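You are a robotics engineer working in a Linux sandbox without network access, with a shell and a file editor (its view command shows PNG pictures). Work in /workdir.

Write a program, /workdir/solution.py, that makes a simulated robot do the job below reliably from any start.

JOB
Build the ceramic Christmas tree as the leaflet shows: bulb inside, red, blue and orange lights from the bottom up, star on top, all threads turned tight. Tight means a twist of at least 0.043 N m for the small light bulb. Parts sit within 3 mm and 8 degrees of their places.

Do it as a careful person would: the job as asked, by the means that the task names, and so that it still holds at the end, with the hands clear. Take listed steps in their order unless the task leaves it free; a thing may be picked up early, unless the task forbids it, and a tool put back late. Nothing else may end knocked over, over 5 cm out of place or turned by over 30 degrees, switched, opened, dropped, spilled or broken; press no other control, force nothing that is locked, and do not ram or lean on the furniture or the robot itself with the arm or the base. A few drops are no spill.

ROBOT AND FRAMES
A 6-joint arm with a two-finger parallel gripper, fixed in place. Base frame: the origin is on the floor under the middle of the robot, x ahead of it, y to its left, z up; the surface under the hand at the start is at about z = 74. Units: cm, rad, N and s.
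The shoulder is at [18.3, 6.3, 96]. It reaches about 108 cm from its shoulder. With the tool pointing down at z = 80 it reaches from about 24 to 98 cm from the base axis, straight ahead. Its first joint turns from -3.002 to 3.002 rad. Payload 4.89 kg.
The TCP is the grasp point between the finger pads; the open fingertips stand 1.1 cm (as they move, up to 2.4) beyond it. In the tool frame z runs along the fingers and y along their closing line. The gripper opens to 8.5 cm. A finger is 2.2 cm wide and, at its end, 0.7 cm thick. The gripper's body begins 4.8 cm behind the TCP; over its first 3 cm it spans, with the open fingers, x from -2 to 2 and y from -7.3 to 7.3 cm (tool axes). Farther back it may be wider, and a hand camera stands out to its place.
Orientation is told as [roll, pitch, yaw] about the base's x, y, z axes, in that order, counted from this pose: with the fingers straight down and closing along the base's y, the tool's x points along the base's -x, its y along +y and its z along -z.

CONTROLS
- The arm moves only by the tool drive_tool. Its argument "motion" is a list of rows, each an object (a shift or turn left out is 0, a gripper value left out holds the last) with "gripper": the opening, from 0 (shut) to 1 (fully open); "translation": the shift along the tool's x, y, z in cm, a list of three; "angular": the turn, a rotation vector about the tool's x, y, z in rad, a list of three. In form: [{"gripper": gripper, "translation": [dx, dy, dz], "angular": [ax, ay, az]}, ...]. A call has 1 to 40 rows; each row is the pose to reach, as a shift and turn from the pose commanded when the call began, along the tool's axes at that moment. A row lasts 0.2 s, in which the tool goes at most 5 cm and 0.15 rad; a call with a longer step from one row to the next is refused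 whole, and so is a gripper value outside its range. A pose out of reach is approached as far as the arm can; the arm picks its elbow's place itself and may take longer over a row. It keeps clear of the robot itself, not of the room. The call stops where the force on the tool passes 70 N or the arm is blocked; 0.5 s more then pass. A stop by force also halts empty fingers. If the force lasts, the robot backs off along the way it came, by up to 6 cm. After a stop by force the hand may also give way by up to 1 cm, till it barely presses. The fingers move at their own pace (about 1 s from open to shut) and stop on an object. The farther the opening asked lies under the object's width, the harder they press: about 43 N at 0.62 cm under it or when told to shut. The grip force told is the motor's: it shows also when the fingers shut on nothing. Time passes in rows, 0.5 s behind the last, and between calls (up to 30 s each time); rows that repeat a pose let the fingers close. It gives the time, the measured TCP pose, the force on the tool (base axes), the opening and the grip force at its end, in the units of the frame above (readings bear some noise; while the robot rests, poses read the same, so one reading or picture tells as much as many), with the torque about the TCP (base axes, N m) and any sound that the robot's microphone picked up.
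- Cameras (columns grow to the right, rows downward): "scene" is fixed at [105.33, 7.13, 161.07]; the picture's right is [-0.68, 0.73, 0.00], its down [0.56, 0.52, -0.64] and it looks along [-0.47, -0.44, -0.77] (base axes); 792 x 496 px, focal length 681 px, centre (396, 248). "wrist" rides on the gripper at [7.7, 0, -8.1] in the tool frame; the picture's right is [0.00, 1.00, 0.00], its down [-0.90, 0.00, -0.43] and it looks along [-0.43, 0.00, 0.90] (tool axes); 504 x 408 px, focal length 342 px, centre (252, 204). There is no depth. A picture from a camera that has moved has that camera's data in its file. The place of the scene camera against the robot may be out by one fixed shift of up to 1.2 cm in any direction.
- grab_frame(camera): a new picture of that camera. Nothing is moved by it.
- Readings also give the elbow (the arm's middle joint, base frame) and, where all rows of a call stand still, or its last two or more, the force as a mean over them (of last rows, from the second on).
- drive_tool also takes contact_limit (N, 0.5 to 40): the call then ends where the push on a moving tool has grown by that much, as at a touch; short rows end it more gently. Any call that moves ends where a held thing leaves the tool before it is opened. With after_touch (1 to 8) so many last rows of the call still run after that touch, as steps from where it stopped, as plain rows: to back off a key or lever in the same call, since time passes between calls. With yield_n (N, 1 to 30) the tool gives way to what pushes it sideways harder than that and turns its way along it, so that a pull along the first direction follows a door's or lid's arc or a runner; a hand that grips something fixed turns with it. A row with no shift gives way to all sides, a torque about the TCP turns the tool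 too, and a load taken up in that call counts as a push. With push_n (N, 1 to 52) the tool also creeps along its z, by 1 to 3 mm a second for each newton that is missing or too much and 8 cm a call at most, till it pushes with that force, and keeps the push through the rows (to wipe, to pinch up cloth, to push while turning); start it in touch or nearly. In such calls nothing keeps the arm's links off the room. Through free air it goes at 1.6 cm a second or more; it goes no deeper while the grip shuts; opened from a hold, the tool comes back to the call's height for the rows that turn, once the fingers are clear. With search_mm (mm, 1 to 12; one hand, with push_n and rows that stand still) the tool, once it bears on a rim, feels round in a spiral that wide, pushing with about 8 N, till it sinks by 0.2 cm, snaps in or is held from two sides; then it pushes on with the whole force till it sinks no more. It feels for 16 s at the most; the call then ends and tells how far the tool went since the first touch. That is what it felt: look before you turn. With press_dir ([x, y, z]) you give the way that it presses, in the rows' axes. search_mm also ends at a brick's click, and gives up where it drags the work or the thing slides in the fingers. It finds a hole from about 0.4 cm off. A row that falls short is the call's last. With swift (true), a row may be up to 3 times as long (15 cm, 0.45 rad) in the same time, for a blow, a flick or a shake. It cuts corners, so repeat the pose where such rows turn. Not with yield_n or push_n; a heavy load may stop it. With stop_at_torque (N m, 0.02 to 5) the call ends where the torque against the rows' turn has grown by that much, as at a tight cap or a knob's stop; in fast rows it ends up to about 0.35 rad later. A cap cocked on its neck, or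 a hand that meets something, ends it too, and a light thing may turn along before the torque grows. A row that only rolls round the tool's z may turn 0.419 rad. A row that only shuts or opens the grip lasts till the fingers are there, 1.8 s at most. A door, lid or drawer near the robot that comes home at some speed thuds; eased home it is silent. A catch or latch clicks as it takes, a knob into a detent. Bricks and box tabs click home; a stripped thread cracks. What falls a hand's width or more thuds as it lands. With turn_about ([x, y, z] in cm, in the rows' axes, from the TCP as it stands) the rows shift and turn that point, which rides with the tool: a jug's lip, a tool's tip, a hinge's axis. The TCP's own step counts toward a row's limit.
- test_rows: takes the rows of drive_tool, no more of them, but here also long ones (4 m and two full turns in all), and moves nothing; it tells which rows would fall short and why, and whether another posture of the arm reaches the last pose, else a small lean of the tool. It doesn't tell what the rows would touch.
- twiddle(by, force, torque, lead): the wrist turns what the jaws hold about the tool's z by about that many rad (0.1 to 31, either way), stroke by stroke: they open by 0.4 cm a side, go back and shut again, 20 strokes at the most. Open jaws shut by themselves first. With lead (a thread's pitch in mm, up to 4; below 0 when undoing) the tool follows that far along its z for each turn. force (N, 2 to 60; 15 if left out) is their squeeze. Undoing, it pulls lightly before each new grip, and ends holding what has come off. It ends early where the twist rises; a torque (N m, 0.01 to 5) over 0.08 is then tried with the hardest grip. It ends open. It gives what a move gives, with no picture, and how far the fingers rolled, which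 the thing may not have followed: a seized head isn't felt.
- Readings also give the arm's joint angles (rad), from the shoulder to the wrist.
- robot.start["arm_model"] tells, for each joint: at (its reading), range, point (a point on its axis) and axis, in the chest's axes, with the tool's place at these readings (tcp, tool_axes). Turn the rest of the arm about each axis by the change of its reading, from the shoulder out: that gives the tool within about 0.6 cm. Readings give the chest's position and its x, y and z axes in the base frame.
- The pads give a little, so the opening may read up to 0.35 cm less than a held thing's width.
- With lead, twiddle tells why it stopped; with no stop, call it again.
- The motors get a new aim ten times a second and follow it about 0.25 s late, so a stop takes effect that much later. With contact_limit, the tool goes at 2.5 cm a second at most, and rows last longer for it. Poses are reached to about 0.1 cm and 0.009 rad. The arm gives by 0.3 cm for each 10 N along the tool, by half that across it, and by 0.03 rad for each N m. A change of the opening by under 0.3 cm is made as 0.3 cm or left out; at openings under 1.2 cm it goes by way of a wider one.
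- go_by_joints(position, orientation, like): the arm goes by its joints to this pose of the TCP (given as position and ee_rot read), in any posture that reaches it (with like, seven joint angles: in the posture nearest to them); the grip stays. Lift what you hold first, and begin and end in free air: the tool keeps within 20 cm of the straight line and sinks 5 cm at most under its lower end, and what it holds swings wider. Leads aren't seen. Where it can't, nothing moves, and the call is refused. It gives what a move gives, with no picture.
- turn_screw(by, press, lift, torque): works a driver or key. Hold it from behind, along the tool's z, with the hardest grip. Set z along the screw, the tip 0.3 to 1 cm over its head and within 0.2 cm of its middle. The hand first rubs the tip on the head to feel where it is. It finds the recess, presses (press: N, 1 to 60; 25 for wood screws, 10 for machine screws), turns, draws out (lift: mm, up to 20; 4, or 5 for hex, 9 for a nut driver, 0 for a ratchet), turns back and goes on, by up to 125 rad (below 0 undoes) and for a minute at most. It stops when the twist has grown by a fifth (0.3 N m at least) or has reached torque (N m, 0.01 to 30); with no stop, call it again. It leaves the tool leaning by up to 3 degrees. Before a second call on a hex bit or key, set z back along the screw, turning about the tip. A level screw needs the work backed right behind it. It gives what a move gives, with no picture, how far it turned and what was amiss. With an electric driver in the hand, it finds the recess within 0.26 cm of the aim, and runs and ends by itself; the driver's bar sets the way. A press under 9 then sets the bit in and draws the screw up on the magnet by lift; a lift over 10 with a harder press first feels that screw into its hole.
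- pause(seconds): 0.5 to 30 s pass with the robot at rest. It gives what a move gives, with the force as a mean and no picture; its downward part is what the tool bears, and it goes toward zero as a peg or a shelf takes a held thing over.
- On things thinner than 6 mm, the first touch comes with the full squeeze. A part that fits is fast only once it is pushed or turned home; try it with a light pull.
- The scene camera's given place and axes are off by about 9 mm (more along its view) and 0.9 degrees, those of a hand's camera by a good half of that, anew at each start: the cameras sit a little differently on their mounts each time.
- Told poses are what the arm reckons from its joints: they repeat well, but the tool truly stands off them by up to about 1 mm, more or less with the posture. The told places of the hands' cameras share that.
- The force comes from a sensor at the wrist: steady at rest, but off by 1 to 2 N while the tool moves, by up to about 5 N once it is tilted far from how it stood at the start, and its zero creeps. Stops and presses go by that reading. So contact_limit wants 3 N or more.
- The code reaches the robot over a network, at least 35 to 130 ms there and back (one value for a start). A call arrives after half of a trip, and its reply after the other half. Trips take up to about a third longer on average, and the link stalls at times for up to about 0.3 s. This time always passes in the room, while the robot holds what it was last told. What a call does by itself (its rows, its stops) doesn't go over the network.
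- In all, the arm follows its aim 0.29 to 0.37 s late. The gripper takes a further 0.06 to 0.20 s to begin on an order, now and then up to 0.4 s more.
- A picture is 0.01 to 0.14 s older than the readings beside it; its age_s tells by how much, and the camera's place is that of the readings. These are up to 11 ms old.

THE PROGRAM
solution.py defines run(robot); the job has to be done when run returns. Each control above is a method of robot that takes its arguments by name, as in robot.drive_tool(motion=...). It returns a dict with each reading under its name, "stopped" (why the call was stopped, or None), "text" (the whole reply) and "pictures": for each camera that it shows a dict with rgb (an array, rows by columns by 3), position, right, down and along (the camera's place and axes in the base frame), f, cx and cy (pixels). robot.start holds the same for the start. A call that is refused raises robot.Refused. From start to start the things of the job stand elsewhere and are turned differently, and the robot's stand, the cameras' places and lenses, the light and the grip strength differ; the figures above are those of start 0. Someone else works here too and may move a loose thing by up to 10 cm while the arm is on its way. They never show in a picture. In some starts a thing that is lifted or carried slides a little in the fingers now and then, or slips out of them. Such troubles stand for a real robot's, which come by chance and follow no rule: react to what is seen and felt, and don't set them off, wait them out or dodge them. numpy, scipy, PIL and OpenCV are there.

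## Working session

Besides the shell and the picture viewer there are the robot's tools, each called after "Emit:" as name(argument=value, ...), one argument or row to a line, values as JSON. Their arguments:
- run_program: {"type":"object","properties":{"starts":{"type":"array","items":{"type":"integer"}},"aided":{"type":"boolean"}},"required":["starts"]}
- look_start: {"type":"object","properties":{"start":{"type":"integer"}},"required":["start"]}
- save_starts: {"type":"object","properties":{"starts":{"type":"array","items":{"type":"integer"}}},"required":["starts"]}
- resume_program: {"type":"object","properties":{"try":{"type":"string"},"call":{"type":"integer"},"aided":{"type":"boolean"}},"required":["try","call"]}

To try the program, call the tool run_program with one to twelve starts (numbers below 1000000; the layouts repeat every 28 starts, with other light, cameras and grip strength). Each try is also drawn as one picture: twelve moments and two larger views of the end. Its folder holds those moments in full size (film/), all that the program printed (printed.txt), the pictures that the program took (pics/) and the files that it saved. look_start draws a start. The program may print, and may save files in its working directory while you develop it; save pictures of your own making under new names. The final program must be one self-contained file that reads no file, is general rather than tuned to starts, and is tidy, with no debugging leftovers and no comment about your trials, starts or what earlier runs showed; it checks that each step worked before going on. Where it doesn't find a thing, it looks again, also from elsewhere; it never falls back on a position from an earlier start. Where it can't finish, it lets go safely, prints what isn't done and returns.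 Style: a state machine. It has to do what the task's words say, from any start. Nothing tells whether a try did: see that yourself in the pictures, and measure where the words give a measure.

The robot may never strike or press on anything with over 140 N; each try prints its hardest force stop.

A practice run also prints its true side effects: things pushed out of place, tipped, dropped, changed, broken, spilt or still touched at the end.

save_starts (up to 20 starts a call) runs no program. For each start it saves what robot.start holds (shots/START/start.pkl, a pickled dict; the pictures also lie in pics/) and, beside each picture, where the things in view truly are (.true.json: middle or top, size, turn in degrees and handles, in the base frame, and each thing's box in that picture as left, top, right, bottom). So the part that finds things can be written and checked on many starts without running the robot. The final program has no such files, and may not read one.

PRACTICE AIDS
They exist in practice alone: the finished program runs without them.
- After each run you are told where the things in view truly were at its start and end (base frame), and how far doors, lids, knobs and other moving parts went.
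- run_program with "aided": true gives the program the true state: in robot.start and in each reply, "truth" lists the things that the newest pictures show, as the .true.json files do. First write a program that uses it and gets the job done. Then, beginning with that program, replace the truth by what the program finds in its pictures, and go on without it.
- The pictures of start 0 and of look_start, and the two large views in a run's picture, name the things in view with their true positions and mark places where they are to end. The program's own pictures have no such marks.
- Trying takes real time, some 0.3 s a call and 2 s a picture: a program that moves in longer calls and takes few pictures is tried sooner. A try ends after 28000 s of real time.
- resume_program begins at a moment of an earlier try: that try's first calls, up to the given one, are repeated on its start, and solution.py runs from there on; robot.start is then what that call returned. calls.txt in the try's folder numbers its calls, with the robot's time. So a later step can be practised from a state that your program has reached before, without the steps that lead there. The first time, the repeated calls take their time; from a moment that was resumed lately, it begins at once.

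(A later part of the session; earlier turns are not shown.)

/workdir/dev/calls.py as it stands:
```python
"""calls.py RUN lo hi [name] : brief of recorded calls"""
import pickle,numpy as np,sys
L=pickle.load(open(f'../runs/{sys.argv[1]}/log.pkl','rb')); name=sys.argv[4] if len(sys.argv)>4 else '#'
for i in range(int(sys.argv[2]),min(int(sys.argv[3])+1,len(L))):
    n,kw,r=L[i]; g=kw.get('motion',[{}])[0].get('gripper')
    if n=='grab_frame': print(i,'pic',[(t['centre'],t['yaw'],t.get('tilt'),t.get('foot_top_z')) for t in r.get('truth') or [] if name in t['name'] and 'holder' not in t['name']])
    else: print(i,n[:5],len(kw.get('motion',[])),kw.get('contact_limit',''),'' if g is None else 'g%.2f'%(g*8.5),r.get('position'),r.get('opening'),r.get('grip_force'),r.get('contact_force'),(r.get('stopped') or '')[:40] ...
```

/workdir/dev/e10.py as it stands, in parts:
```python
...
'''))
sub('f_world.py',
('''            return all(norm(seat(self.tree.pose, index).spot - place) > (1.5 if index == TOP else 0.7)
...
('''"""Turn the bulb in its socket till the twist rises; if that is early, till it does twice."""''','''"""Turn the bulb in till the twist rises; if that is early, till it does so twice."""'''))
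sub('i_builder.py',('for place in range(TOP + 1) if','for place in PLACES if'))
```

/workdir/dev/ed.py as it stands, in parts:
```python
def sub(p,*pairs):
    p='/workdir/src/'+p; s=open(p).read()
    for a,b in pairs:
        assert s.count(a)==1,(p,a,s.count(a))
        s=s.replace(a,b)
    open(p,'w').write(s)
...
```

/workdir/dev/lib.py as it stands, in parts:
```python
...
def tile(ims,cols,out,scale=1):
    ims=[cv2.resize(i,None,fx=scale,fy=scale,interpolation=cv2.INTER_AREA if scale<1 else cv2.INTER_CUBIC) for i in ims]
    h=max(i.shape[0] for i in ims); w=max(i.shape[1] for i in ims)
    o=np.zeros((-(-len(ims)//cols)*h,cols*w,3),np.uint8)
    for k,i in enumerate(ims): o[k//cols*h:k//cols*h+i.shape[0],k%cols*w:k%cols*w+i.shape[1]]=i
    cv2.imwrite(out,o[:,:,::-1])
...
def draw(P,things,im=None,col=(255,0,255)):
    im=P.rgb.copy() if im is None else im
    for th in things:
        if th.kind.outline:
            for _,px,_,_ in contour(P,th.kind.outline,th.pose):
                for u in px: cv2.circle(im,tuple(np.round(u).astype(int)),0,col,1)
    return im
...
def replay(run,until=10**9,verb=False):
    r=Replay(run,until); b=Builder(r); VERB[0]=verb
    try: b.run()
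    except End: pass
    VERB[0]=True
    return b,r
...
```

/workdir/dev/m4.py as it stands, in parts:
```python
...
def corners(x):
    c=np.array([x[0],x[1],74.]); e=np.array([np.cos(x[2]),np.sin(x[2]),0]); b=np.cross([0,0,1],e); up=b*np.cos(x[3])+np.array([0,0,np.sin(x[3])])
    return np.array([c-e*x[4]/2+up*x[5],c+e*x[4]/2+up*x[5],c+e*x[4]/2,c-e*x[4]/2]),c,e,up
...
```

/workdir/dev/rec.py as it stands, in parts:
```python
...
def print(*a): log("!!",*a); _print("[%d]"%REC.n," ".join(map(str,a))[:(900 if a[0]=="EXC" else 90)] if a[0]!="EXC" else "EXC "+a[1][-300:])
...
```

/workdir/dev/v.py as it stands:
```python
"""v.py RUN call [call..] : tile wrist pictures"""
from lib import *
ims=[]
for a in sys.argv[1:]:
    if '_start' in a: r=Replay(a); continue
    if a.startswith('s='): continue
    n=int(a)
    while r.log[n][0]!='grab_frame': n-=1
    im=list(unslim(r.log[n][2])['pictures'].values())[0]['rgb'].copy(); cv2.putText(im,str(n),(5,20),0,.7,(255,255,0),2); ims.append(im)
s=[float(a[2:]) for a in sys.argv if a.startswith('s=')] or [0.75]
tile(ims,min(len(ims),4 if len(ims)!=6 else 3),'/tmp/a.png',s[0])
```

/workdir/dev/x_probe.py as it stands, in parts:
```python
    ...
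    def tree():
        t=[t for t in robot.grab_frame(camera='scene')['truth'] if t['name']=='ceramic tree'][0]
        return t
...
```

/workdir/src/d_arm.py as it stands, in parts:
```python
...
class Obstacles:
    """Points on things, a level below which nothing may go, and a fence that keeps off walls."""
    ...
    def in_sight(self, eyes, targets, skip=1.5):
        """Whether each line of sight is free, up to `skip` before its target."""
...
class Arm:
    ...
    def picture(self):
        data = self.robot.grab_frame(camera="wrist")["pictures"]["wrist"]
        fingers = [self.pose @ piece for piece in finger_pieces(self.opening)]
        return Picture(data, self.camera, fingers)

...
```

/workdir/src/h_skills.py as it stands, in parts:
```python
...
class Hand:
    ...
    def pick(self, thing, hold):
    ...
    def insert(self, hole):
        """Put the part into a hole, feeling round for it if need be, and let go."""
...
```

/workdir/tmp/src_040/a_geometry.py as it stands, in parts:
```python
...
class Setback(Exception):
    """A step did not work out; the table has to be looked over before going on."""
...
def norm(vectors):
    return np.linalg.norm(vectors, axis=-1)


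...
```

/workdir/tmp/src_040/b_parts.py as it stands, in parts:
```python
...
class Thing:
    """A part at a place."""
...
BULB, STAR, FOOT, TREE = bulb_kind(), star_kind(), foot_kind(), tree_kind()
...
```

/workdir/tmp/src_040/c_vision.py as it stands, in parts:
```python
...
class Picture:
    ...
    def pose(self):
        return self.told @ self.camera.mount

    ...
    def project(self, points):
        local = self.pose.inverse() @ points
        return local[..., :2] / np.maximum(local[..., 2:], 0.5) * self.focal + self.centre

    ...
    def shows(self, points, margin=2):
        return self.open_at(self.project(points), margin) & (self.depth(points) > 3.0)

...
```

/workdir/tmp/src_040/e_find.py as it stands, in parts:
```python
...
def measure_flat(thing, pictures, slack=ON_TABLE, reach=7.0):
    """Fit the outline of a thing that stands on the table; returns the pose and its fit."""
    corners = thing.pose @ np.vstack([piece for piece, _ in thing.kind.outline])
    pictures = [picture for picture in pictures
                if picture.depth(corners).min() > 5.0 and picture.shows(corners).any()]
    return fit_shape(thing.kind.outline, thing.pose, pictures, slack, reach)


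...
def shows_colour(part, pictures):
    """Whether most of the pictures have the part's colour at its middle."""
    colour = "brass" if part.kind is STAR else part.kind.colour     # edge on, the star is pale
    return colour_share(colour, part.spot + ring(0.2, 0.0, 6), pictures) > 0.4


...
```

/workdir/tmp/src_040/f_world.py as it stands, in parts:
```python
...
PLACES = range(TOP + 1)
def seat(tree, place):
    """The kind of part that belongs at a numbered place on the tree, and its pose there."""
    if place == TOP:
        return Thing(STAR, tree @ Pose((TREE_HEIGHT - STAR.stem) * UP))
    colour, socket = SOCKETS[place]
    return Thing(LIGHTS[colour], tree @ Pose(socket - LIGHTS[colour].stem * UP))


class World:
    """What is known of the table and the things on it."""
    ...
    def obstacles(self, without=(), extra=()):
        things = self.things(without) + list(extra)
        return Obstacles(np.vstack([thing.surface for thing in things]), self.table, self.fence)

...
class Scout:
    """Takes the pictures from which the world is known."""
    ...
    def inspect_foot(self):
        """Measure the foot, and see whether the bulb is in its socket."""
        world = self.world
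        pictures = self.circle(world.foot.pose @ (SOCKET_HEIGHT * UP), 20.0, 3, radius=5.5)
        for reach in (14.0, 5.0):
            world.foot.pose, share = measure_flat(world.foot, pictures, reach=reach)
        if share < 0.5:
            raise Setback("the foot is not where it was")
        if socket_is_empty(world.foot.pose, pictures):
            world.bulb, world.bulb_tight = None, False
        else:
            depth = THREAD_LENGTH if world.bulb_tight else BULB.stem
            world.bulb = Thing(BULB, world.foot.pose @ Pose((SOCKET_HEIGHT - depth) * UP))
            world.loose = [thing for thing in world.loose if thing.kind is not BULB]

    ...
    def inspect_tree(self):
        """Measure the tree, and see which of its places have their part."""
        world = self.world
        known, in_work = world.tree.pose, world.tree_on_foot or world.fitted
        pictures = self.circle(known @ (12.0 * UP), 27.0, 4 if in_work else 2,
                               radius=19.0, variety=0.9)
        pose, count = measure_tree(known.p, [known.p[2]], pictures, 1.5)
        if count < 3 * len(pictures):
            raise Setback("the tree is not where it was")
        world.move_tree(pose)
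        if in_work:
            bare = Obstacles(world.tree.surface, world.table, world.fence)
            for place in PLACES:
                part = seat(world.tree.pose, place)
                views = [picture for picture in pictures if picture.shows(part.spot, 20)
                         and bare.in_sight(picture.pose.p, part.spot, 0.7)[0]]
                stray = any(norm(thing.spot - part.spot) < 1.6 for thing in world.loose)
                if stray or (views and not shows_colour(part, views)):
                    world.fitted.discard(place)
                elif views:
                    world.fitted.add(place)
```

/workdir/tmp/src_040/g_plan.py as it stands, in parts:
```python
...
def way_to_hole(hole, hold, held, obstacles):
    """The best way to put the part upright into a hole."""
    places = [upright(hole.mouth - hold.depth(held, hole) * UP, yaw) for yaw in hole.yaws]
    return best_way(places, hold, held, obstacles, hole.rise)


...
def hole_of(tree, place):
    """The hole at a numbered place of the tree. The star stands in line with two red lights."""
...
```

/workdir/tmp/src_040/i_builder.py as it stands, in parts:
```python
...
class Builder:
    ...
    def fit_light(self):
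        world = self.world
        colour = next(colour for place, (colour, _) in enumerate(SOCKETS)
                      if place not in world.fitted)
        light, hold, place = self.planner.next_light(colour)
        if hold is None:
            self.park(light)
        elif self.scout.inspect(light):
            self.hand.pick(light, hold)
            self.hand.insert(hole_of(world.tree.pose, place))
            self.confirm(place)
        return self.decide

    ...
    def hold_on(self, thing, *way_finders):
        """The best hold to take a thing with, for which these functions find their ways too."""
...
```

```bash
cd /workdir/dev; python - <<'E'
from ed import *
sub('i_builder.py',("""            self.hand.pick(light, hold)
            self.hand.insert(hole_of(world.tree.pose, place))
""","""            hole, around = hole_of(world.tree.pose, place), world.obstacles([light])
            self.hand.pick(light, self.hold_on(
                light, lambda hold: way_to_hole(hole, hold, hold.pose, around)))
            self.hand.insert(hole)
"""))
E
grep -n "def shows_colour" -A22 ../src/e_find.py ../src/c_vision.py | cut -d- -f3- ; python calls.py 041_start156 584 592 | cut -c1-100; python v.py 041_start156 586 588 590 592 s=1
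```

```text
../src/e_find.py:166:def shows_colour(part, pictures):
    """Whether most of the pictures have the part's colour at its middle."""
    colour = "brass" if part.kind is STAR else part.kind.colour     # edge on, the star is pale
    return colour_share(colour, part.spot + ring(0.2, 0.0, 6), pictures) > 0.4


def socket_is_empty(foot, pictures):
    """Whether the pictures look into the dark mouth of the foot's socket."""
    return colour_share("dark", foot @ ring(0.55, SOCKET_HEIGHT + 0.3, 12), pictures) > 0.4


def find_hole(picture, hole):
    """Where the picture shows the mouth of a hole."""
    mouth = hole.mouth
    if hole.colour and colour_share(hole.colour, mouth + ring(0.9, -0.3, 12), [picture]) < 0.6:
        raise Setback("the hole is not where it was")
    if hole.radius is None:
        return mouth
    pixels = dot_sightings([picture], [mouth], mouth, 2 * hole.radius)[0][1]
    places = [place for place in picture.on_plane(pixels, mouth[2]) if apart(place, mouth) < 0.7]
    return min(places, key=lambda place: apart(place, mouth), default=mouth)



../src/c_vision.py:276:def shows_colours(outline, pose, pictures):
    """Whether each colour of a shape is seen in the middle of its pieces."""
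    for colour in {colour for _, colour in outline}:
        inner = np.array([corners.mean(0) for corners, other in outline if other == colour])
        if colour_share(colour, (pose @ inner)[:, None] + ring(0.12, 0.0, 5), pictures) < 0.3:
            return False
    return True


def crossing(eyes, rays):
    """The point nearest to all these lines of sight."""
    across = np.eye(3) - rays[:, :, None] * rays[:, None, :]
    return np.linalg.solve(across.sum(0), np.einsum("nij,nj->i", across, eyes))


def triangulate(kind, pictures, lowest, highest):
    """Places at which patches of the kind's colour and size agree between pictures.

    Returns (place, pictures that show it), the best supported first.
    """
    sights = [(index, picture.pose.p, picture.rays(middle), area / picture.focal ** 2)
              for index, picture in enumerate(pictures)
              for middle, area in zip(*picture.patches(kind.colour))]
584 drive 9   [61.98, -53.77, 107.03] 2.2 0.0 [-0.7, -1.1, -0.2] 
585 drive 2  g8.50 [61.98, -53.77, 107.02] 8.49 0.0 [-0.6, -1.1, -0.4] 
586 pic []
587 drive 13   [55.33, -60.17, 104.71] 8.49 0.1 [-0.3, 0.3, -0.8] 
588 pic []
589 drive 19   [57.08, -42.46, 104.21] 8.49 0.1 [-0.6, -1.4, 0.9] 
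590 pic []
591 drive 12   [68.38, -47.1, 105.56] 8.49 0.1 [-0.4, -1.7, 1.0] 
592 pic []
```

View /tmp/a.png

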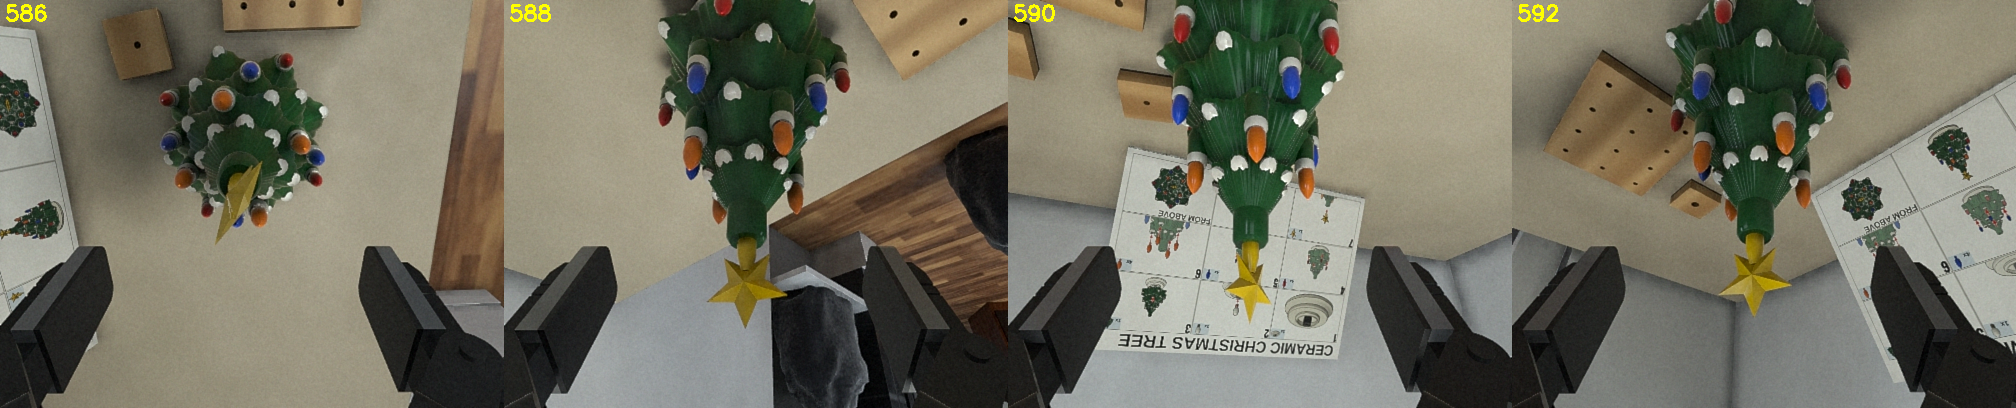

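```bash
cd /workdir/dev; grep -n "def in_sight" -A16 ../src/d_arm.py; grep -n "class Obstacles" -A14 ../src/d_arm.py; cat > t2.py <<'E'
from lib import *
import sys
run=sys.argv[1]
oc=Scout.circle
def c(self,*a,**k):
    self.last=oc(self,*a,**k); return self.last
Scout.circle=c
oi=Scout.inspect_tree
def it(self):
    before=set(self.world.fitted)
    oi(self)
    w=self.world
    if len(before)<12: return
    bare=Obstacles(w.tree.surface,w.table,w.fence)
    out=[]
    for place in PLACES:
        part=seat(w.tree.pose,place)
        others=[w.tree]+[seat(w.tree.pose,o) for o in before-{place}]
        scr=Obstacles(np.vstack([t.surface for t in others]),w.table,w.fence)
        s=''
        for P in self.last:
            if not P.shows(part.spot,20): s+='.'; continue
            a=bare.in_sight(P.pose.p,part.spot,0.7)[0]; b=scr.in_sight(P.pose.p,part.spot,0.7)[0]; y=shows_colour(part,[P])
            s+= ('Y' if y else 'N') if b else ('y' if y else 'n') if a else ('+' if y else '-')
        out.append(s)
    print(run,len(before),len(w.fitted),' '.join(out),flush=True)
Scout.inspect_tree=it
b,r=replay(run)
E
git --version 2>/dev/null; cp -r ../src /tmp/src_new; cp ../tmp/src_040/i_builder.py ../src/i_builder.py
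(timeout 560 python t2.py 041_start156 > /tmp/o1.txt 2>&1; timeout 280 python t2.py 041_start100 >> /tmp/o1.txt 2>&1) & (timeout 280 python t2.py 041_start161 > /tmp/o2.txt 2>&1; timeout 280 python t2.py 041_start125 >> /tmp/o2.txt 2>&1;timeout 280 python t2.py 041_start106 >> /tmp/o2.txt 2>&1) ; wait; cp /tmp/src_new/i_builder.py ../src/i_builder.py; cat /tmp/o1.txt /tmp/o2.txt
```

```text
129:    def in_sight(self, eyes, targets, skip=1.5):
130-        """Whether each line of sight is free, up to `skip` before its target."""
131-        eyes, targets = np.broadcast_arrays(np.atleast_2d(eyes), np.atleast_2d(targets))
132-        steps = np.arange(skip, 30.0, 0.7)[:, None]
133-        spots = targets[:, None] + unit(eyes - targets)[:, None] * steps
134-        blocked = np.isfinite(self.points.query(spots, distance_upper_bound=0.55)[0])
135-        return ~(blocked & (steps[:, 0] < norm(eyes - targets)[:, None])).any(1)
136-
137-
138-# ---------------------------------------------------------------------------------------------
139-# Paths. A station is (x, y, z, heading, lean, side lean), the heading unwound as the wrist is.
140-# ---------------------------------------------------------------------------------------------
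141-
142-def station(pose):
143-    posture = Posture([pose])
144-    heading, pitch, side = Rotation.from_matrix(pose.R @ FINGERS_DOWN).as_euler("ZYX")
145-    unwound = posture.pan[0] - posture.roll[0]
98:class Obstacles:
99-    """Points on things, a level below which nothing may go, and a fence that keeps off walls."""
100-
101-    FAR = 3.0
102-
103-    def __init__(self, points, floor, fence):
104-        self.points, self.floor, self.fence = cKDTree(points), floor, fence
105-
106-    def ball_gaps(self, centres, radii, raised=0.0):
107-        """The least gap for each row of spheres, up to FAR."""
108-        radii = np.broadcast_to(radii, centres.shape[1])
109-        gaps = np.minimum(centres[..., 2] - self.floor - raised, self.fence.depth(centres))
110-        for group in (radii < 1.5, radii >= 1.5):
111-            if group.any():
112-                gaps[:, group] = np.minimum(gaps[:, group], self.points.query(
survey: the foot is not where it was
fit_light: the hand does not get at the orange light
fit_light: the hand does not get at the orange light
041_start156 12 12 Y--Y Y-Y. YY.Y YYY- Y--Y Y-YY yYY+ YYy- Y-YY +YYY YYY- YY+Y NNNN
041_start156 13 12 YY-Y Y-Y. YYYY Y.-- nn-Y Y-YY YYY- YY-- Y+YY YYYY YYY+ YY-Y YYYY
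check: a part is missing from the tree
041_start156 12 13 +--Y -Y.Y YYY- YY-Y --YY +YYY YYY+ Yy-Y -YYY YYYY YYYY Y++Y YYYY
041_start156 13 13 Y--Y YY-- -Y.Y Y-Y. YY-Y YYY- +YYY Y-YY YY-Y YYYY YYYY Y+YY YYYY
The tree is built.
041_start100 12 12 Y-+Y +-YY -YYY YY-- Y--Y -+YY +YY- YYY- Y-YY -YYY YYY- YY-Y NNNN
041_start100 13 13 -YYY YYY- YY-Y y-YY -YYy YYY- Y--Y Y-YY YYY+ YYYY Y+YY -YYY YYYY
The tree is built.
insert_bulb: the hole is not where it was
041_start161 12 12 Y--Y +-YY -YYY YY-Y Y-YY -YYY -YYY YY-y Y+YY -YYY YYYY YY+Y NNNN
041_start161 13 13 --YY -YY- YYY- Y--Y --YY YYY- YYy- Y--Y +YYY YYY- YY+Y Y-YY YYYY
The tree is built.
041_start125 12 12 -+YY YYY- YY-- Y--Y +YYY YYY- YY-+ Y-YY YYYY YYY- YY+Y Y+YY NNNN
041_start125 13 13 y-YY YY.Y Y.Y- YY-+ Y-YY YYYY YYY- Y--Y YYYY YYYY YY++ Y-+Y YYYY
The tree is built.
survey: the holes of the board do not fit the pictures
041_start106 12 12 Y--Y --YY -YY- YY-- Y-+Y --YY -YY- YY-- Y-YY -YYY YYY- YY-Y NNNN
041_start106 13 13 --YY yYY- YY-- Y--. -+YY YYY- YY-Y Y--Y +YYY YYY+ YY-Y Y-YY YYYY
The tree is built.
```

```bash
cd /workdir/dev; python - <<'E'
from ed import *
sub('f_world.py',("""        if in_work:
            bare = Obstacles(world.tree.surface, world.table, world.fence)
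            for place in PLACES:
                part = seat(world.tree.pose, place)
                views = [picture for picture in pictures if picture.shows(part.spot, 20)
                         and bare.in_sight(picture.pose.p, part.spot, 0.7)[0]]
                stray = any(norm(thing.spot - part.spot) < 1.6 for thing in world.loose)
                if stray or (views and not shows_colour(part, views)):
                    world.fitted.discard(place)
                elif views:
                    world.fitted.add(place)
""","""        if in_work:
            self.count_parts(pictures)

    def count_parts(self, pictures):
        \"\"\"Judge each place of the tree by the pictures in which nothing hides it.\"\"\"
        world = self.world
        parts = [seat(world.tree.pose, place) for place in PLACES]
        for place, part in enumerate(parts):
            others = [world.tree] + [parts[other] for other in world.fitted - {place}]
            screen = Obstacles(np.vstack([thing.surface for thing in others]), world.table, None)
            views = [picture for picture in pictures if picture.shows(part.spot, 20)
                     and screen.in_sight(picture.pose.p, part.spot, 0.7)[0]]
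            stray = any(norm(thing.spot - part.spot) < 1.6 for thing in world.loose)
            if stray or (views and not shows_colour(part, views)):
                world.fitted.discard(place)
            elif views:
                world.fitted.add(place)
"""))
E
grep -n "hold_on" ../src/i_builder.py; python calls.py 041_start156 40 47 foot | cut -c1-160; python calls.py 041_start156 1 12 foot | grep pic | cut -c1-160; echo; python calls.py 041_start161 60 84 foot | cut -c1-160; head -12 ../runs/041_start161/log.txt; python v.py 041_start161 82 s=1
```

```text
146:        hold = self.hold_on(tree, lambda hold: way_to_hole(collar, hold, hold.pose, bare))
163:            world.tree = self.hand.nudge(tree, self.hold_on(tree),
178:            self.hand.pick(light, self.hold_on(
231:    def hold_on(self, thing, *way_finders):
320:        hold = self.hold_on(tree, lambda hold: self.planner.way_to_rest(tree, hold, hold.pose,
40 drive 11   [41.2, -49.61, 88.52] 8.53 0.2 [-0.7, 0.2, -0.3] 
41 pic [([67.3, -58.2, 76.8], -144.0, 0, [74.0, 79.7])]
42 drive 8   [66.27, -56.99, 90.48] 8.53 0.1 [-0.3, 0.4, -0.4] 
43 pic [([67.3, -58.2, 76.8], -144.0, 0, [74.0, 79.7])]
44 drive 16   [65.16, -56.63, 90.83] 8.53 0.0 [-0.1, -0.1, -0.2] 
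45 pic [([67.3, -58.2, 76.8], -144.0, 0, [74.0, 79.7])]
46 drive 15   [66.96, -53.4, 90.51] 8.53 0.0 [-0.2, -1.4, 1.0] 
47 pic [([67.3, -58.2, 76.8], -144.0, 0, [74.0, 79.7])]
1 pic [([67.3, -58.2, 76.8], -144.0, 0, [74.0, 79.7])]
3 pic [([67.3, -58.2, 76.8], -144.0, 0, [74.0, 79.7])]
5 pic [([67.3, -58.2, 76.8], -144.0, 0, [74.0, 79.7])]
7 pic [([67.3, -58.2, 76.8], -144.0, 0, [74.0, 79.7])]
9 pic [([67.3, -58.2, 76.8], -144.0, 0, [74.0, 79.7])]
11 pic [([67.3, -58.2, 76.8], -144.0, 0, [74.0, 79.7])]

60 drive 13   [34.71, -43.27, 82.25] 1.23 16.3 [-0.7, 0.0, 0.0] 
61 pic [([67.4, -53.7, 76.8], -81.0, 0, [74.0, 79.7])]
62 drive 4   [34.64, -43.17, 80.57] 1.23 16.5 [-0.4, 0.1, 0.6] 
63 drive 3   [34.63, -43.17, 80.57] 1.23 16.4 [-0.6, -0.1, 0.5] 
64 drive 3   [34.7, -43.24, 80.58] 1.23 16.6 [-0.2, -0.1, 0.4] 
65 drive 18 4.0  [34.73, -43.23, 78.8] 1.23 16.3 [-0.4, 0.2, 0.6] stopped in row 15: the force on the tool
66 drive 2  g2.28 [34.73, -43.23, 78.8] 2.24 0.0 [-0.6, -0.2, 0.1] 
67 drive 6   [34.71, -43.24, 82.13] 2.27 0.0 [-0.2, 0.3, -0.2] 
68 pic [([67.4, -53.7, 76.8], -81.0, 0, [74.0, 79.7])]
69 drive 8   [49.49, -30.92, 83.27] 2.24 0.2 [-0.8, -0.1, -0.2] 
70 drive 2  g8.50 [49.49, -30.93, 83.27] 8.52 0.2 [-1.0, -0.2, 0.1] 
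71 pic [([67.4, -53.7, 76.8], -81.0, 0, [74.0, 79.7])]
72 drive 13   [50.0, -31.37, 83.27] 8.52 0.1 [-0.5, 0.0, 0.2] 
73 pic [([67.4, -53.7, 76.8], -81.0, 0, [74.0, 79.7])]
74 drive 2  g3.20 [50.0, -31.38, 83.28] 3.24 0.0 [-0.5, 0.0, 0.4] 
75 drive 10   [50.14, -31.51, 82.14] 3.24 0.0 [-0.3, -0.1, 0.1] 
76 pic [([67.4, -53.7, 76.8], -81.0, 0, [74.0, 79.7])]
77 drive 4   [50.15, -31.54, 80.77] 3.24 0.1 [0.4, -0.4, -0.2] 
78 drive 12 5.0  [50.24, -31.46, 76.64] 3.24 0.0 [0.1, -0.4, 0.3] 
79 drive 2  g1.85 [50.24, -31.46, 76.64] 2.2 18.2 [0.2, 0.1, 0.5] 
80 drive 8   [50.05, -31.58, 82.16] 2.2 17.6 [0.1, -0.1, -0.8] 
81 drive 17   [59.9, -52.28, 86.39] 2.2 18.1 [-1.1, 0.1, 0.5] 
82 pic [([67.4, -53.7, 76.8], -81.0, 0, [74.0, 79.7])]
83 drive 17   [50.2, -31.51, 81.69] 2.2 17.4 [0.4, 0.2, -0.1] 
84 drive 12 4.0  [50.2, -31.51, 77.51] 2.2 17.7 [0.3, 0.2, 0.1] 
[0] STATE survey
[41] calibrated 168 median 0.09 doubt 0.021 [ 0.16 -0.26 -0.04] 73.98207423321941
[47] STATE decide
[47] site [ 60.73 -53.57  74.01] foot [ 60.73 -53.57  74.01]
[47] STATE make_room
[61] share 0.92 0.90
[61] held blue light [ 0.   -0.    0.01] turn [-0. -0. -0.]
[65] insert blue light lean 0.4 miss [0. 0.] sunk 1.19/1.15 now [0.04 0.  ] tilt 0.00
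[68] STATE decide
[68] STATE insert_bulb
[82] share 0.41 0.53
[82] held bulb [-0.    0.02  0.02] turn [0. 0. 0.]
```

View /tmp/a.png

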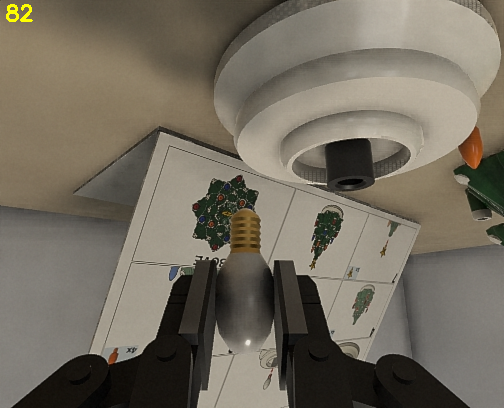

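```bash
cd /workdir/dev; cat > t3.py <<'E'
from lib import *
om=measure_flat
def mf(thing,pictures,*a,**k):
    r=om(thing,pictures,*a,**k)
    if thing.kind is FOOT:
        print(thing.pose.p,'->',r[0].p,r[1],a,k)
        tile([draw(P,[Thing(FOOT,r[0])],draw(P,[thing],col=(0,255,255))) for P in pictures],3,'/tmp/f%d.png'%len(C)); C.append(1)
    return r
C=[]
import lib
lib.measure_flat=mf
b,r=replay('041_start156',80)
E
python t3.py; grep -n "def measure_flat" -A10 ../src/e_find.py;  grep -n "def fit_shape" -A50 ../src/c_vision.py
```

```text
[ 66.25 -57.    73.93] -> [ 66.22 -57.25  73.94] 0.11229946524064172 () {'reach': 14.0}
[ 66.22 -57.25  73.94] -> [ 66.18 -57.28  73.94] 0.10723860589812333 () {'reach': 5.0}
survey: the foot is not where it was
[ 67.25 -58.    73.93] -> [ 67.38 -58.16  73.93] 0.8522427440633246 () {'reach': 14.0}
[ 67.38 -58.16  73.93] -> [ 67.38 -58.16  73.93] 0.8469656992084432 () {'reach': 5.0}
130:def measure_flat(thing, pictures, slack=ON_TABLE, reach=7.0):
131-    """Fit the outline of a thing that stands on the table; returns the pose and its fit."""
132-    corners = thing.pose @ np.vstack([piece for piece, _ in thing.kind.outline])
133-    pictures = [picture for picture in pictures
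134-                if picture.depth(corners).min() > 5.0 and picture.shows(corners).any()]
135-    return fit_shape(thing.kind.outline, thing.pose, pictures, slack, reach)
136-
137-
138-def measure_board(pose, pictures):
139-    """The board's pose from its holes, and how many sightings of them there were."""
140-    sightings = dot_sightings(pictures, BOARD_HOLES, pose.p, 2 * BOARD_HOLE_RADIUS)
211:def fit_shape(outline, pose, pictures, slack, reach=6.0, frame=None, start=None):
212-    """Move a shape onto its edges in the pictures.
213-
214-    `slack` holds how far it may plausibly be from `pose`: three shifts along and three turns
215-    about the axes of `frame`. Returns the pose and the share of the silhouette that fits.
216-    """
217-    frame = Pose(pose.p) if frame is None else frame
218-    scale = np.r_[slack, 0.4]       # the last unknown is a common bias of the edges, in pixels
219-    state = np.zeros(7)
220-    if start is not None:
221-        state[:3] = (start @ (pose.inverse() @ frame.p) - frame.p) @ frame.R
222-        state[3:6] = rotation_vector(start.R @ pose.R.T) @ frame.R
223-
224-    def placed(values):
225-        return pose.turned(rotation(frame.R @ values[3:6]), frame.p).shifted(frame.R @ values[:3])
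226-
227-    share = 0.0
228-    for span in (reach, reach, max(reach / 2, 2.5), max(reach / 2, 2.5), 2.5, 2.5):
229-        current, rows, gaps, weights = placed(state), [], [], []
230-        nudged = [placed(state + 1e-3 * np.eye(7)[k]) for k in range(6)]
231-        for picture in pictures:
232-            for points, pixels, normals, colour in contour(picture, outline, current):
233-                slopes = [np.sum((picture.project(other @ points) - pixels) * normals, 1) / 1e-3
234-                          for other in nudged]
235-                rows.append(np.c_[np.stack(slopes, 1), np.ones(len(points))])
236-                gaps.append(edge_offsets(picture, pixels, normals, colour, span) - state[6])
237-                weights.append(np.full(len(points), 0.6))
238-        if not rows:
239-            return current, 0.0
240-        rows, gaps, weights = np.vstack(rows), np.concatenate(gaps), np.concatenate(weights)
241-        found, step = np.isfinite(gaps), np.zeros(7)
242-        for _ in range(4):
243-            errors = gaps[found] - rows[found] @ step
244-            weighted = rows[found].T * weights[found] / (1 + (errors / (0.3 * span)) ** 2)
245-            step = np.linalg.solve(weighted @ rows[found] + np.diag(scale ** -2.0),
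246-                                   weighted @ gaps[found] - state * scale ** -2.0)
247-        state += step
248-        share = np.sum(np.abs(gaps[found] - rows[found] @ step) < 1.2) / max(len(gaps), 12)
249-    return placed(state), share
250-
251-
252-def overlap(outline, pose, pictures):
253-    """Area (cm^2) of a shape that shows its colours, less the area that does not."""
254-    total = 0.0
255-    for picture in pictures:
256-        shapes = [(picture.project(pose @ corners), colour) for corners, colour in outline]
257-        everything = np.vstack([pixels for pixels, _ in shapes])
258-        low = np.clip(everything.min(0) - 1, 0, picture.size - 1).astype(int)
259-        high = np.clip(everything.max(0) + 2, low + 1, picture.size).astype(int)
260-        window = np.s_[low[1]:high[1], low[0]:high[0]]
261-        for colour in {colour for _, colour in shapes}:
```

View /tmp/f1.png

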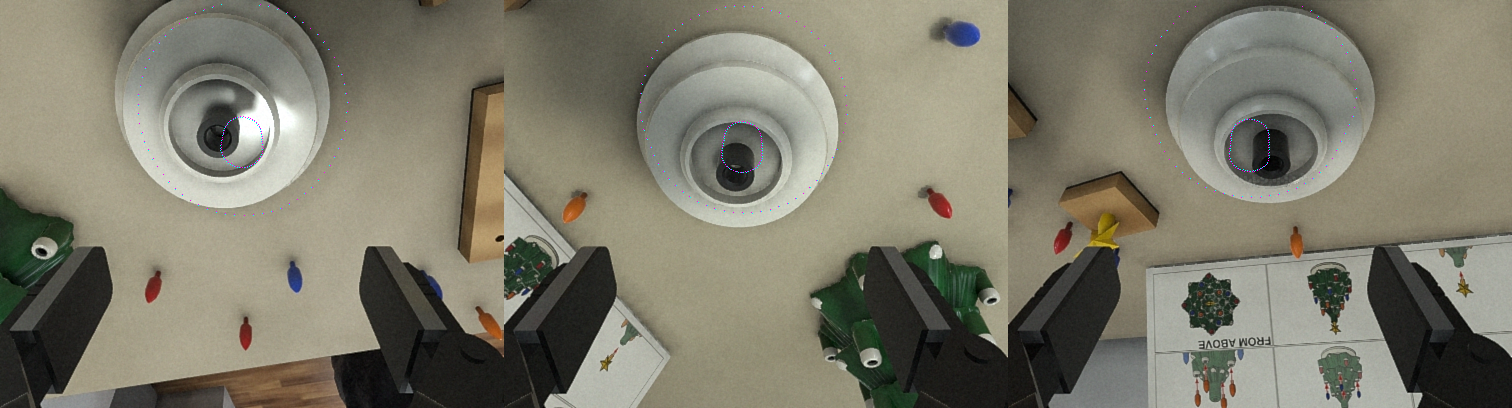

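```bash
cd /workdir/dev; python - <<'E'
from ed import *
sub('f_world.py',("""        for reach in (14.0, 5.0):
            world.foot.pose, share = measure_flat(world.foot, pictures, reach=reach)
        if share < 0.5:
            raise Setback("the foot is not where it was")
""","""        for reach in (14.0, 36.0):
            rough = Thing(FOOT, measure_flat(world.foot, pictures, reach=reach)[0])
            pose, share = measure_flat(rough, pictures, reach=5.0)
            if share > 0.5:
                break
        else:
            raise Setback("the foot is not where it was")
        world.foot.pose = pose
"""))
E
python t3.py; grep -n "def calibrate" -A40 ../src/e_find.py; head -5 ../runs/041_start106/log.txt ../runs/040_start130/log.txt
```

```text
[ 66.25 -57.    73.93] -> [ 66.22 -57.25  73.94] 0.11229946524064172 () {'reach': 14.0}
[ 66.22 -57.25  73.94] -> [ 66.18 -57.28  73.94] 0.10723860589812333 () {'reach': 5.0}
[ 66.25 -57.    73.93] -> [ 67.37 -58.17  73.93] 0.8586666666666667 () {'reach': 36.0}
[ 67.37 -58.17  73.93] -> [ 67.37 -58.17  73.94] 0.864 () {'reach': 5.0}
differs at 48
103:def calibrate(camera, board, pictures):
104-    """Fit the camera's mount and the board's pose together to the holes of the board."""
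105-    def unpack(values):
106-        camera.mount = Pose(values[:3], rotation(values[3:6]))
107-        return upright(board.p + values[6:9], board.yaw + values[9])
108-
109-    def errors(values):
110-        holes = unpack(values) @ BOARD_HOLES
111-        return np.concatenate([(picture.project(holes[indices]) - pixels).ravel()
112-                               for picture, indices, pixels in pairs] + [0.3 * values[:6] / slack])
113-
114-    slack = np.array([0.5, 0.5, 0.5, 0.01, 0.01, 0.01])
115-    sightings = dot_sightings(pictures, BOARD_HOLES, board.p, 2 * BOARD_HOLE_RADIUS)
116-    state = np.r_[camera.mount.p, rotation_vector(camera.mount.R), np.zeros(4)]
117-    for tolerance in (2.0, 0.8, 0.3):
118-        pairs = pair_up(unpack(state) @ BOARD_HOLES, sightings, tolerance)
119-        fit = least_squares(errors, state, loss="soft_l1", f_scale=0.5, x_scale="jac")
120-        state = fit.x
121-    misses = errors(state)[:-6]
122-    doubt = 0.2 * np.sqrt(np.diag(np.linalg.pinv(fit.jac.T @ fit.jac))[:3]).max()
123-    log('calibrated', len(misses), 'median %.2f doubt %.3f' % (np.median(np.abs(misses)), doubt), state[:3], board.p[2] + state[8])
124-    return unpack(state), len(misses) >= 90 and np.median(np.abs(misses)) < 0.4 and doubt < 0.04
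125-
126-
127-ON_TABLE = np.array([1.0, 1.0, 0.02, 1e-3, 1e-3, 0.1])      # slack of a thing that stands flat
128-
129-
130-def measure_flat(thing, pictures, slack=ON_TABLE, reach=7.0):
131-    """Fit the outline of a thing that stands on the table; returns the pose and its fit."""
132-    corners = thing.pose @ np.vstack([piece for piece, _ in thing.kind.outline])
133-    pictures = [picture for picture in pictures
134-                if picture.depth(corners).min() > 5.0 and picture.shows(corners).any()]
135-    return fit_shape(thing.kind.outline, thing.pose, pictures, slack, reach)
136-
137-
138-def measure_board(pose, pictures):
139-    """The board's pose from its holes, and how many sightings of them there were."""
140-    sightings = dot_sightings(pictures, BOARD_HOLES, pose.p, 2 * BOARD_HOLE_RADIUS)
141-    pose, pairs = fit_pattern(BOARD_HOLES, pose, sightings, ON_TABLE, (1.5, 0.5, 0.3))
142-    return pose, sum(len(indices) for _, indices, _ in pairs)
143-
==> ../runs/041_start106/log.txt <==
[0] STATE survey
[28] calibrated 166 median 0.05 doubt 0.081 [0.13 0.13 1.67] 73.971536570829
[28] !! survey: the holes of the board do not fit the pictures
[28] STATE recover
[28] STATE survey

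==> ../runs/040_start130/log.txt <==
[0] STATE survey
[29] calibrated 168 median 0.08 doubt 0.069 [-0.26  0.33  0.37] 73.94848626772635
[29] !! survey: the holes of the board do not fit the pictures
[29] STATE recover
[29] STATE surveyTraceback (most recent call last):
  File "/workdir/dev/t3.py", line 12, in <module>
    b,r=replay('041_start156',80)
        ~~~~~~^^^^^^^^^^^^^^^^^^^
  File "/workdir/dev/lib.py", line 61, in replay
    try: b.run()
         ~~~~~^^
  File "/workdir/src/i_builder.py", line 29, in run
    state = state()
  File "/workdir/src/i_builder.py", line 96, in make_room
    self.park(max(lights, key=lambda light: self.room_round(light)))
    ~~~~~~~~~^^^^^^^^^^^^^^^^^^^^^^^^^^^^^^^^^^^^^^^^^^^^^^^^^^^^^^^
  File "/workdir/src/i_builder.py", line 275, in park
    if not self.scout.inspect(light):
           ~~~~~~~~~~~~~~~~~~^^^^^^^
  File "/workdir/src/f_world.py", line 364, in inspect
    fresh = [seen for seen in world.find_loose(self.circle(before, 17.0, 2, 3.2, 0.55))
                                               ~~~~~~~~~~~^^^^^^^^^^^^^^^^^^^^^^^^^^^^
  File "/workdir/src/f_world.py", line 274, in circle
    pictures.append(arm.picture())
                    ~~~~~~~~~~~^^
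  File "/workdir/src/d_arm.py", line 302, in picture
    data = self.robot.grab_frame(camera="wrist")["pictures"]["wrist"]
           ~~~~~~~~~~~~~~~~~~~~~~~~~~~~~~~~~~~~~~~~~~~~~~~~~^^^^^^^^^
KeyError: 'wrist'
```

```bash
cd /workdir/dev; python calls.py 041_start106 1 64 | cut -c1-100 | grep -v pic; python v.py 041_start106 16 18 20 22 24 26 28 s=0.5
```

```text
2 drive 13   [25.58, -28.11, 108.93] 8.5 0.1 [-0.1, -0.2, -0.4] 
4 drive 23   [58.54, -34.79, 113.48] 8.5 0.2 [-0.6, 0.2, -0.5] 
6 drive 7   [67.29, -50.65, 114.68] 8.5 0.0 [-0.7, 0.0, -0.4] 
8 drive 28   [66.37, -54.18, 112.25] 8.5 0.1 [-0.7, 0.2, -0.6] 
10 drive 16   [75.31, -53.53, 107.39] 8.5 0.0 [0.5, -0.1, 0.8] 
12 drive 27   [75.03, -51.59, 112.08] 8.5 0.2 [0.7, 0.2, 0.4] 
13 drive 6   [80.24, -54.58, 111.66] 8.5 0.0 [0.3, -0.3, 0.9] 
15 drive 10   [50.61, -57.91, 99.79] 8.5 0.2 [-0.4, 0.5, -2.2] 
17 drive 5   [50.08, -52.83, 95.49] 8.5 0.0 [-1.4, 0.5, -1.9] 
19 drive 7   [46.28, -47.31, 94.18] 8.5 0.0 [-1.2, 0.6, -1.4] 
21 drive 6   [43.49, -41.21, 98.57] 8.5 0.0 [-1.2, -0.6, -1.0] 
23 drive 3   [43.49, -41.21, 98.56] 8.5 0.2 [-1.2, -0.7, -1.2] 
25 drive 3   [42.56, -40.53, 97.29] 8.5 0.1 [-1.4, -0.7, -0.5] 
27 drive 9   [35.76, -36.11, 96.4] 8.5 0.0 [-1.2, -0.6, 0.1] 
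29 drive 15   [28.98, -26.23, 108.97] 8.5 0.0 [-0.1, -0.1, -0.5] 
31 drive 13   [65.08, -38.26, 113.43] 8.5 0.0 [-0.4, 0.3, 0.0] 
33 drive 22   [70.66, -45.17, 108.25] 8.5 0.0 [-0.7, -0.1, -0.3] 
35 drive 26   [71.58, -40.49, 110.08] 8.5 0.1 [-0.7, -0.3, -0.3] 
36 drive 3   [71.36, -40.87, 110.04] 8.5 0.1 [-0.8, 0.0, -0.6] 
38 drive 12   [37.77, -65.7, 114.35] 8.5 0.0 [0.1, 0.4, -0.2] 
40 drive 20   [18.46, -63.84, 114.36] 8.5 0.0 [-0.4, 0.3, -0.8] 
42 drive 21   [22.48, -69.25, 110.25] 8.5 0.1 [-0.8, 0.3, -0.3] 
44 drive 8   [29.75, -44.41, 113.05] 8.5 0.1 [-1.0, -0.2, -0.7] 
46 drive 6   [15.42, -35.05, 110.56] 8.5 0.1 [-0.3, -0.1, -0.1] 
48 drive 13   [60.09, -48.91, 110.9] 8.5 0.1 [0.0, -0.3, 0.3] 
50 drive 15   [19.58, -86.17, 108.25] 8.5 0.0 [-0.9, 0.0, -0.6] 
52 drive 10   [27.76, -56.04, 113.35] 8.5 0.0 [-0.6, -0.5, 0.2] 
54 drive 21   [42.51, -72.4, 108.2] 8.5 0.0 [-1.6, -0.2, -0.9] 
56 drive 12   [66.28, -60.53, 110.67] 8.5 0.0 [-0.3, 0.2, 0.2] 
58 drive 7   [72.3, -52.35, 109.64] 8.5 0.1 [0.3, -0.3, 0.9] 
60 drive 10   [82.5, -40.92, 107.57] 8.5 0.1 [-0.8, -1.3, 0.7] 
62 drive 15   [33.32, -46.82, 87.63] 8.5 0.0 [-1.2, -0.5, 0.0] 
64 drive 11   [32.48, -52.58, 88.88] 8.5 0.1 [-0.5, 0.3, -0.5] 
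```

View /tmp/a.png

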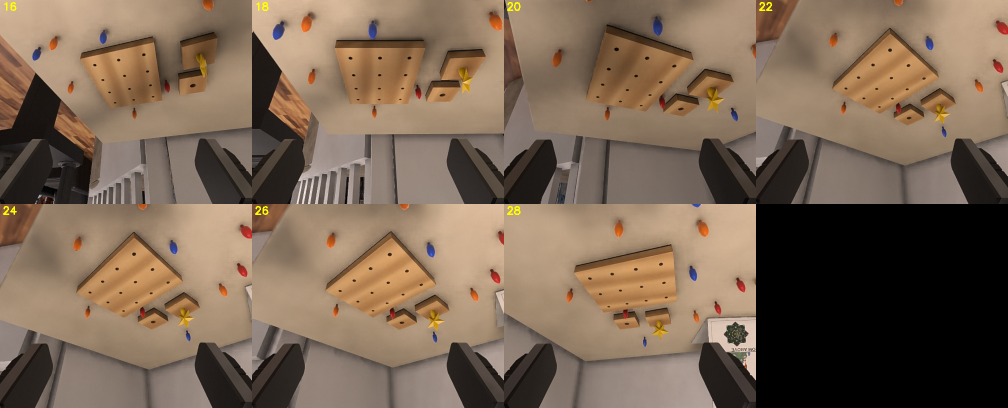

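```bash
cd /workdir/dev; grep -n "class Chart" -A75 ../src/e_find.py; cat > t4.py <<'E'
from lib import *
import sys
run=sys.argv[1]
ot=World.trace_table
ims=[]
def tt(self,pictures):
    ot(self,pictures)
    print(len(pictures),ConvexHull(self.corners).volume, self.corners.min(0),self.corners.max(0))
    S=pictures[0]; im=S.rgb.copy()
    px=S.project(np.c_[self.corners,np.full(len(self.corners),74.0)])
    cv2.polylines(im,[np.int32(px)],True,(255,0,255),2)
    ims.append(im)
World.trace_table=tt
b,r=replay(run,int(sys.argv[2]))
tile([ims[0],ims[1],ims[2],ims[3],ims[4],ims[-1]],3,'/tmp/a.png',0.7)
E
python t4.py 041_start106 58
```

```text
31:class Chart:
32-    """A plan of the table on which pictures vote for the colour at each place and height."""
33-
34-    CELL = 0.5
35-
36-    def __init__(self, pictures, table, corners, without=None):
37-        """A thing that is given as `without` has no vote, and hides what is behind it."""
38-        self.pictures, self.table, self.votes = pictures, table, {}
39-        self.covers = [np.zeros(picture.hidden.shape, np.uint8) for picture in pictures]
40-        for picture, cover in zip(pictures, self.covers):
41-            if without is not None and picture.depth(without.surface).max() > 3.0:
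42-                paint_hull(cover, picture.project(without.surface))
43-        low, high = corners.min(0) - 8.0, corners.max(0) + 8.0
44-        self.cells = np.stack(np.meshgrid(*map(np.arange, low, high, [self.CELL] * 2)), -1)
45-
46-    def share(self, colour, height):
47-        """The share of the pictures in which each cell has the colour at this height."""
48-        key = colour, round(height * 2) / 2
49-        if key not in self.votes:
50-            points = np.dstack([self.cells, np.full(self.cells.shape[:2], self.table + key[1])])
51-            hits, shown = np.zeros((2, *self.cells.shape[:2]), np.float32)
52-            for picture, cover in zip(self.pictures, self.covers):
53-                pixels = picture.project(points)
54-                seen = picture.open_at(pixels) & (picture.depth(points) > 3.0)
55-                seen &= picture.lookup(cover, pixels) == 0
56-                shown += seen
57-                hits += seen & picture.lookup(picture.mask(colour), pixels)
58-            self.votes[key] = (hits + 0.1) / (shown + 0.4)
59-        return self.votes[key]
60-
61-    def outline(self):
62-        """Corners of the table top, as far as it has been seen; None if it is not in view."""
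63-        top = cv2.morphologyEx((self.share("table", 0.0) > 0.45).astype(np.uint8), cv2.MORPH_OPEN,
64-                               np.ones((9, 9), np.uint8))
65-        count, labels, stats, _ = cv2.connectedComponentsWithStats(top)
66-        if count < 2:
67-            return None
68-        large = 1 + np.flatnonzero(stats[1:, 4] > 0.25 * stats[1:, 4].max())
69-        cells = self.cells[np.isin(labels, large)].astype(np.float32)
70-        return cv2.approxPolyDP(cv2.convexHull(cells), 1.0, True)[:, 0].astype(float)
71-
72-    def search(self, kind, yaws, avoid=()):
73-        """The pose at which the signs of a thing fit best, and their score (0 to 1)."""
74-        free = np.ones(self.cells.shape[:2], bool)
75-        for place, radius in avoid:
76-            free &= apart(self.cells, place) > radius
77-        best = -1.0, None
78-        for yaw in yaws:
79-            score = np.zeros(free.shape, np.float32)
80-            for points, colour, weight in SIGNS[kind]:
81-                for x, y, z in upright((0.0, 0.0, 0.0), yaw) @ points:
82-                    shift = np.float32([[1, 0, -x / self.CELL], [0, 1, -y / self.CELL]])
83-                    score += weight / len(points) * cv2.warpAffine(self.share(colour, z), shift,
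84-                                                                   free.shape[::-1])
85-            score = cv2.GaussianBlur(score, (0, 0), 1.0) * free
86-            cell = np.unravel_index(np.argmax(score), score.shape)
87-            if score[cell] > best[0]:
88-                best = score[cell], upright((*self.cells[cell], self.table), yaw)
89-        return best[::-1]
90-
91-
92-def dot_sightings(pictures, pattern, place, diameter):
93-    """The dark dots in each picture that are about as large as a hole near this place."""
94-    sightings = []
95-    for picture in pictures:
96-        pixels, sizes = picture.dots()
97-        sizes = sizes * picture.depth(place) / picture.focal
98-        fitting = (sizes > 0.5 * diameter) & (sizes < 1.9 * diameter)
99-        sightings.append((picture, pixels[fitting], np.arange(len(pattern))))
100-    return sightings
101-
102-
103-def calibrate(camera, board, pictures):
104-    """Fit the camera's mount and the board's pose together to the holes of the board."""
105-    def unpack(values):
106-        camera.mount = Pose(values[:3], rotation(values[3:6]))
1 6435.5 [  11.75 -102.  ] [119.25 -33.5 ]
2 7742.249999999999 [  -0.25 -104.5 ] [119.25 -32.5 ]
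3 7922.250000000001 [  -3.25 -103.5 ] [119.25 -32.5 ]
4 7867.500000000001 [  -3.25 -103.5 ] [119.25 -33.  ]
survey: the holes of the board do not fit the pictures
2 7503.875 [   0.75 -104.  ] [119.25 -32.5 ]
3 7421.999999999999 [   0.75 -104.  ] [119.25 -33.5 ]
4 8649.75 [  -5.75 -104.  ] [119.25 -33.  ]
5 8649.75 [  -5.75 -104.  ] [119.25 -33.  ]
6 8705.125 [  -5.75 -104.  ] [119.25 -33.5 ]
7 8716.625000000002 [  -5.75 -104.  ] [119.25 -33.5 ]
8 8698.875 [  -5.25 -104.  ] [119.25 -33.  ]
9 8708.0 [  -4.75 -104.  ] [119.25 -33.  ]
10 9013.5 [  -5.25 -104.  ] [123.25 -32.5 ]
11 8996.0 [  -5.25 -104.  ] [123.25 -32.5 ]
12 8996.0 [  -5.25 -104.  ] [123.25 -32.5 ]
13 8996.0 [  -5.25 -104.  ] [123.25 -32.5 ]
14 8963.875 [  -4.75 -103.5 ] [123.25 -33.  ]
```

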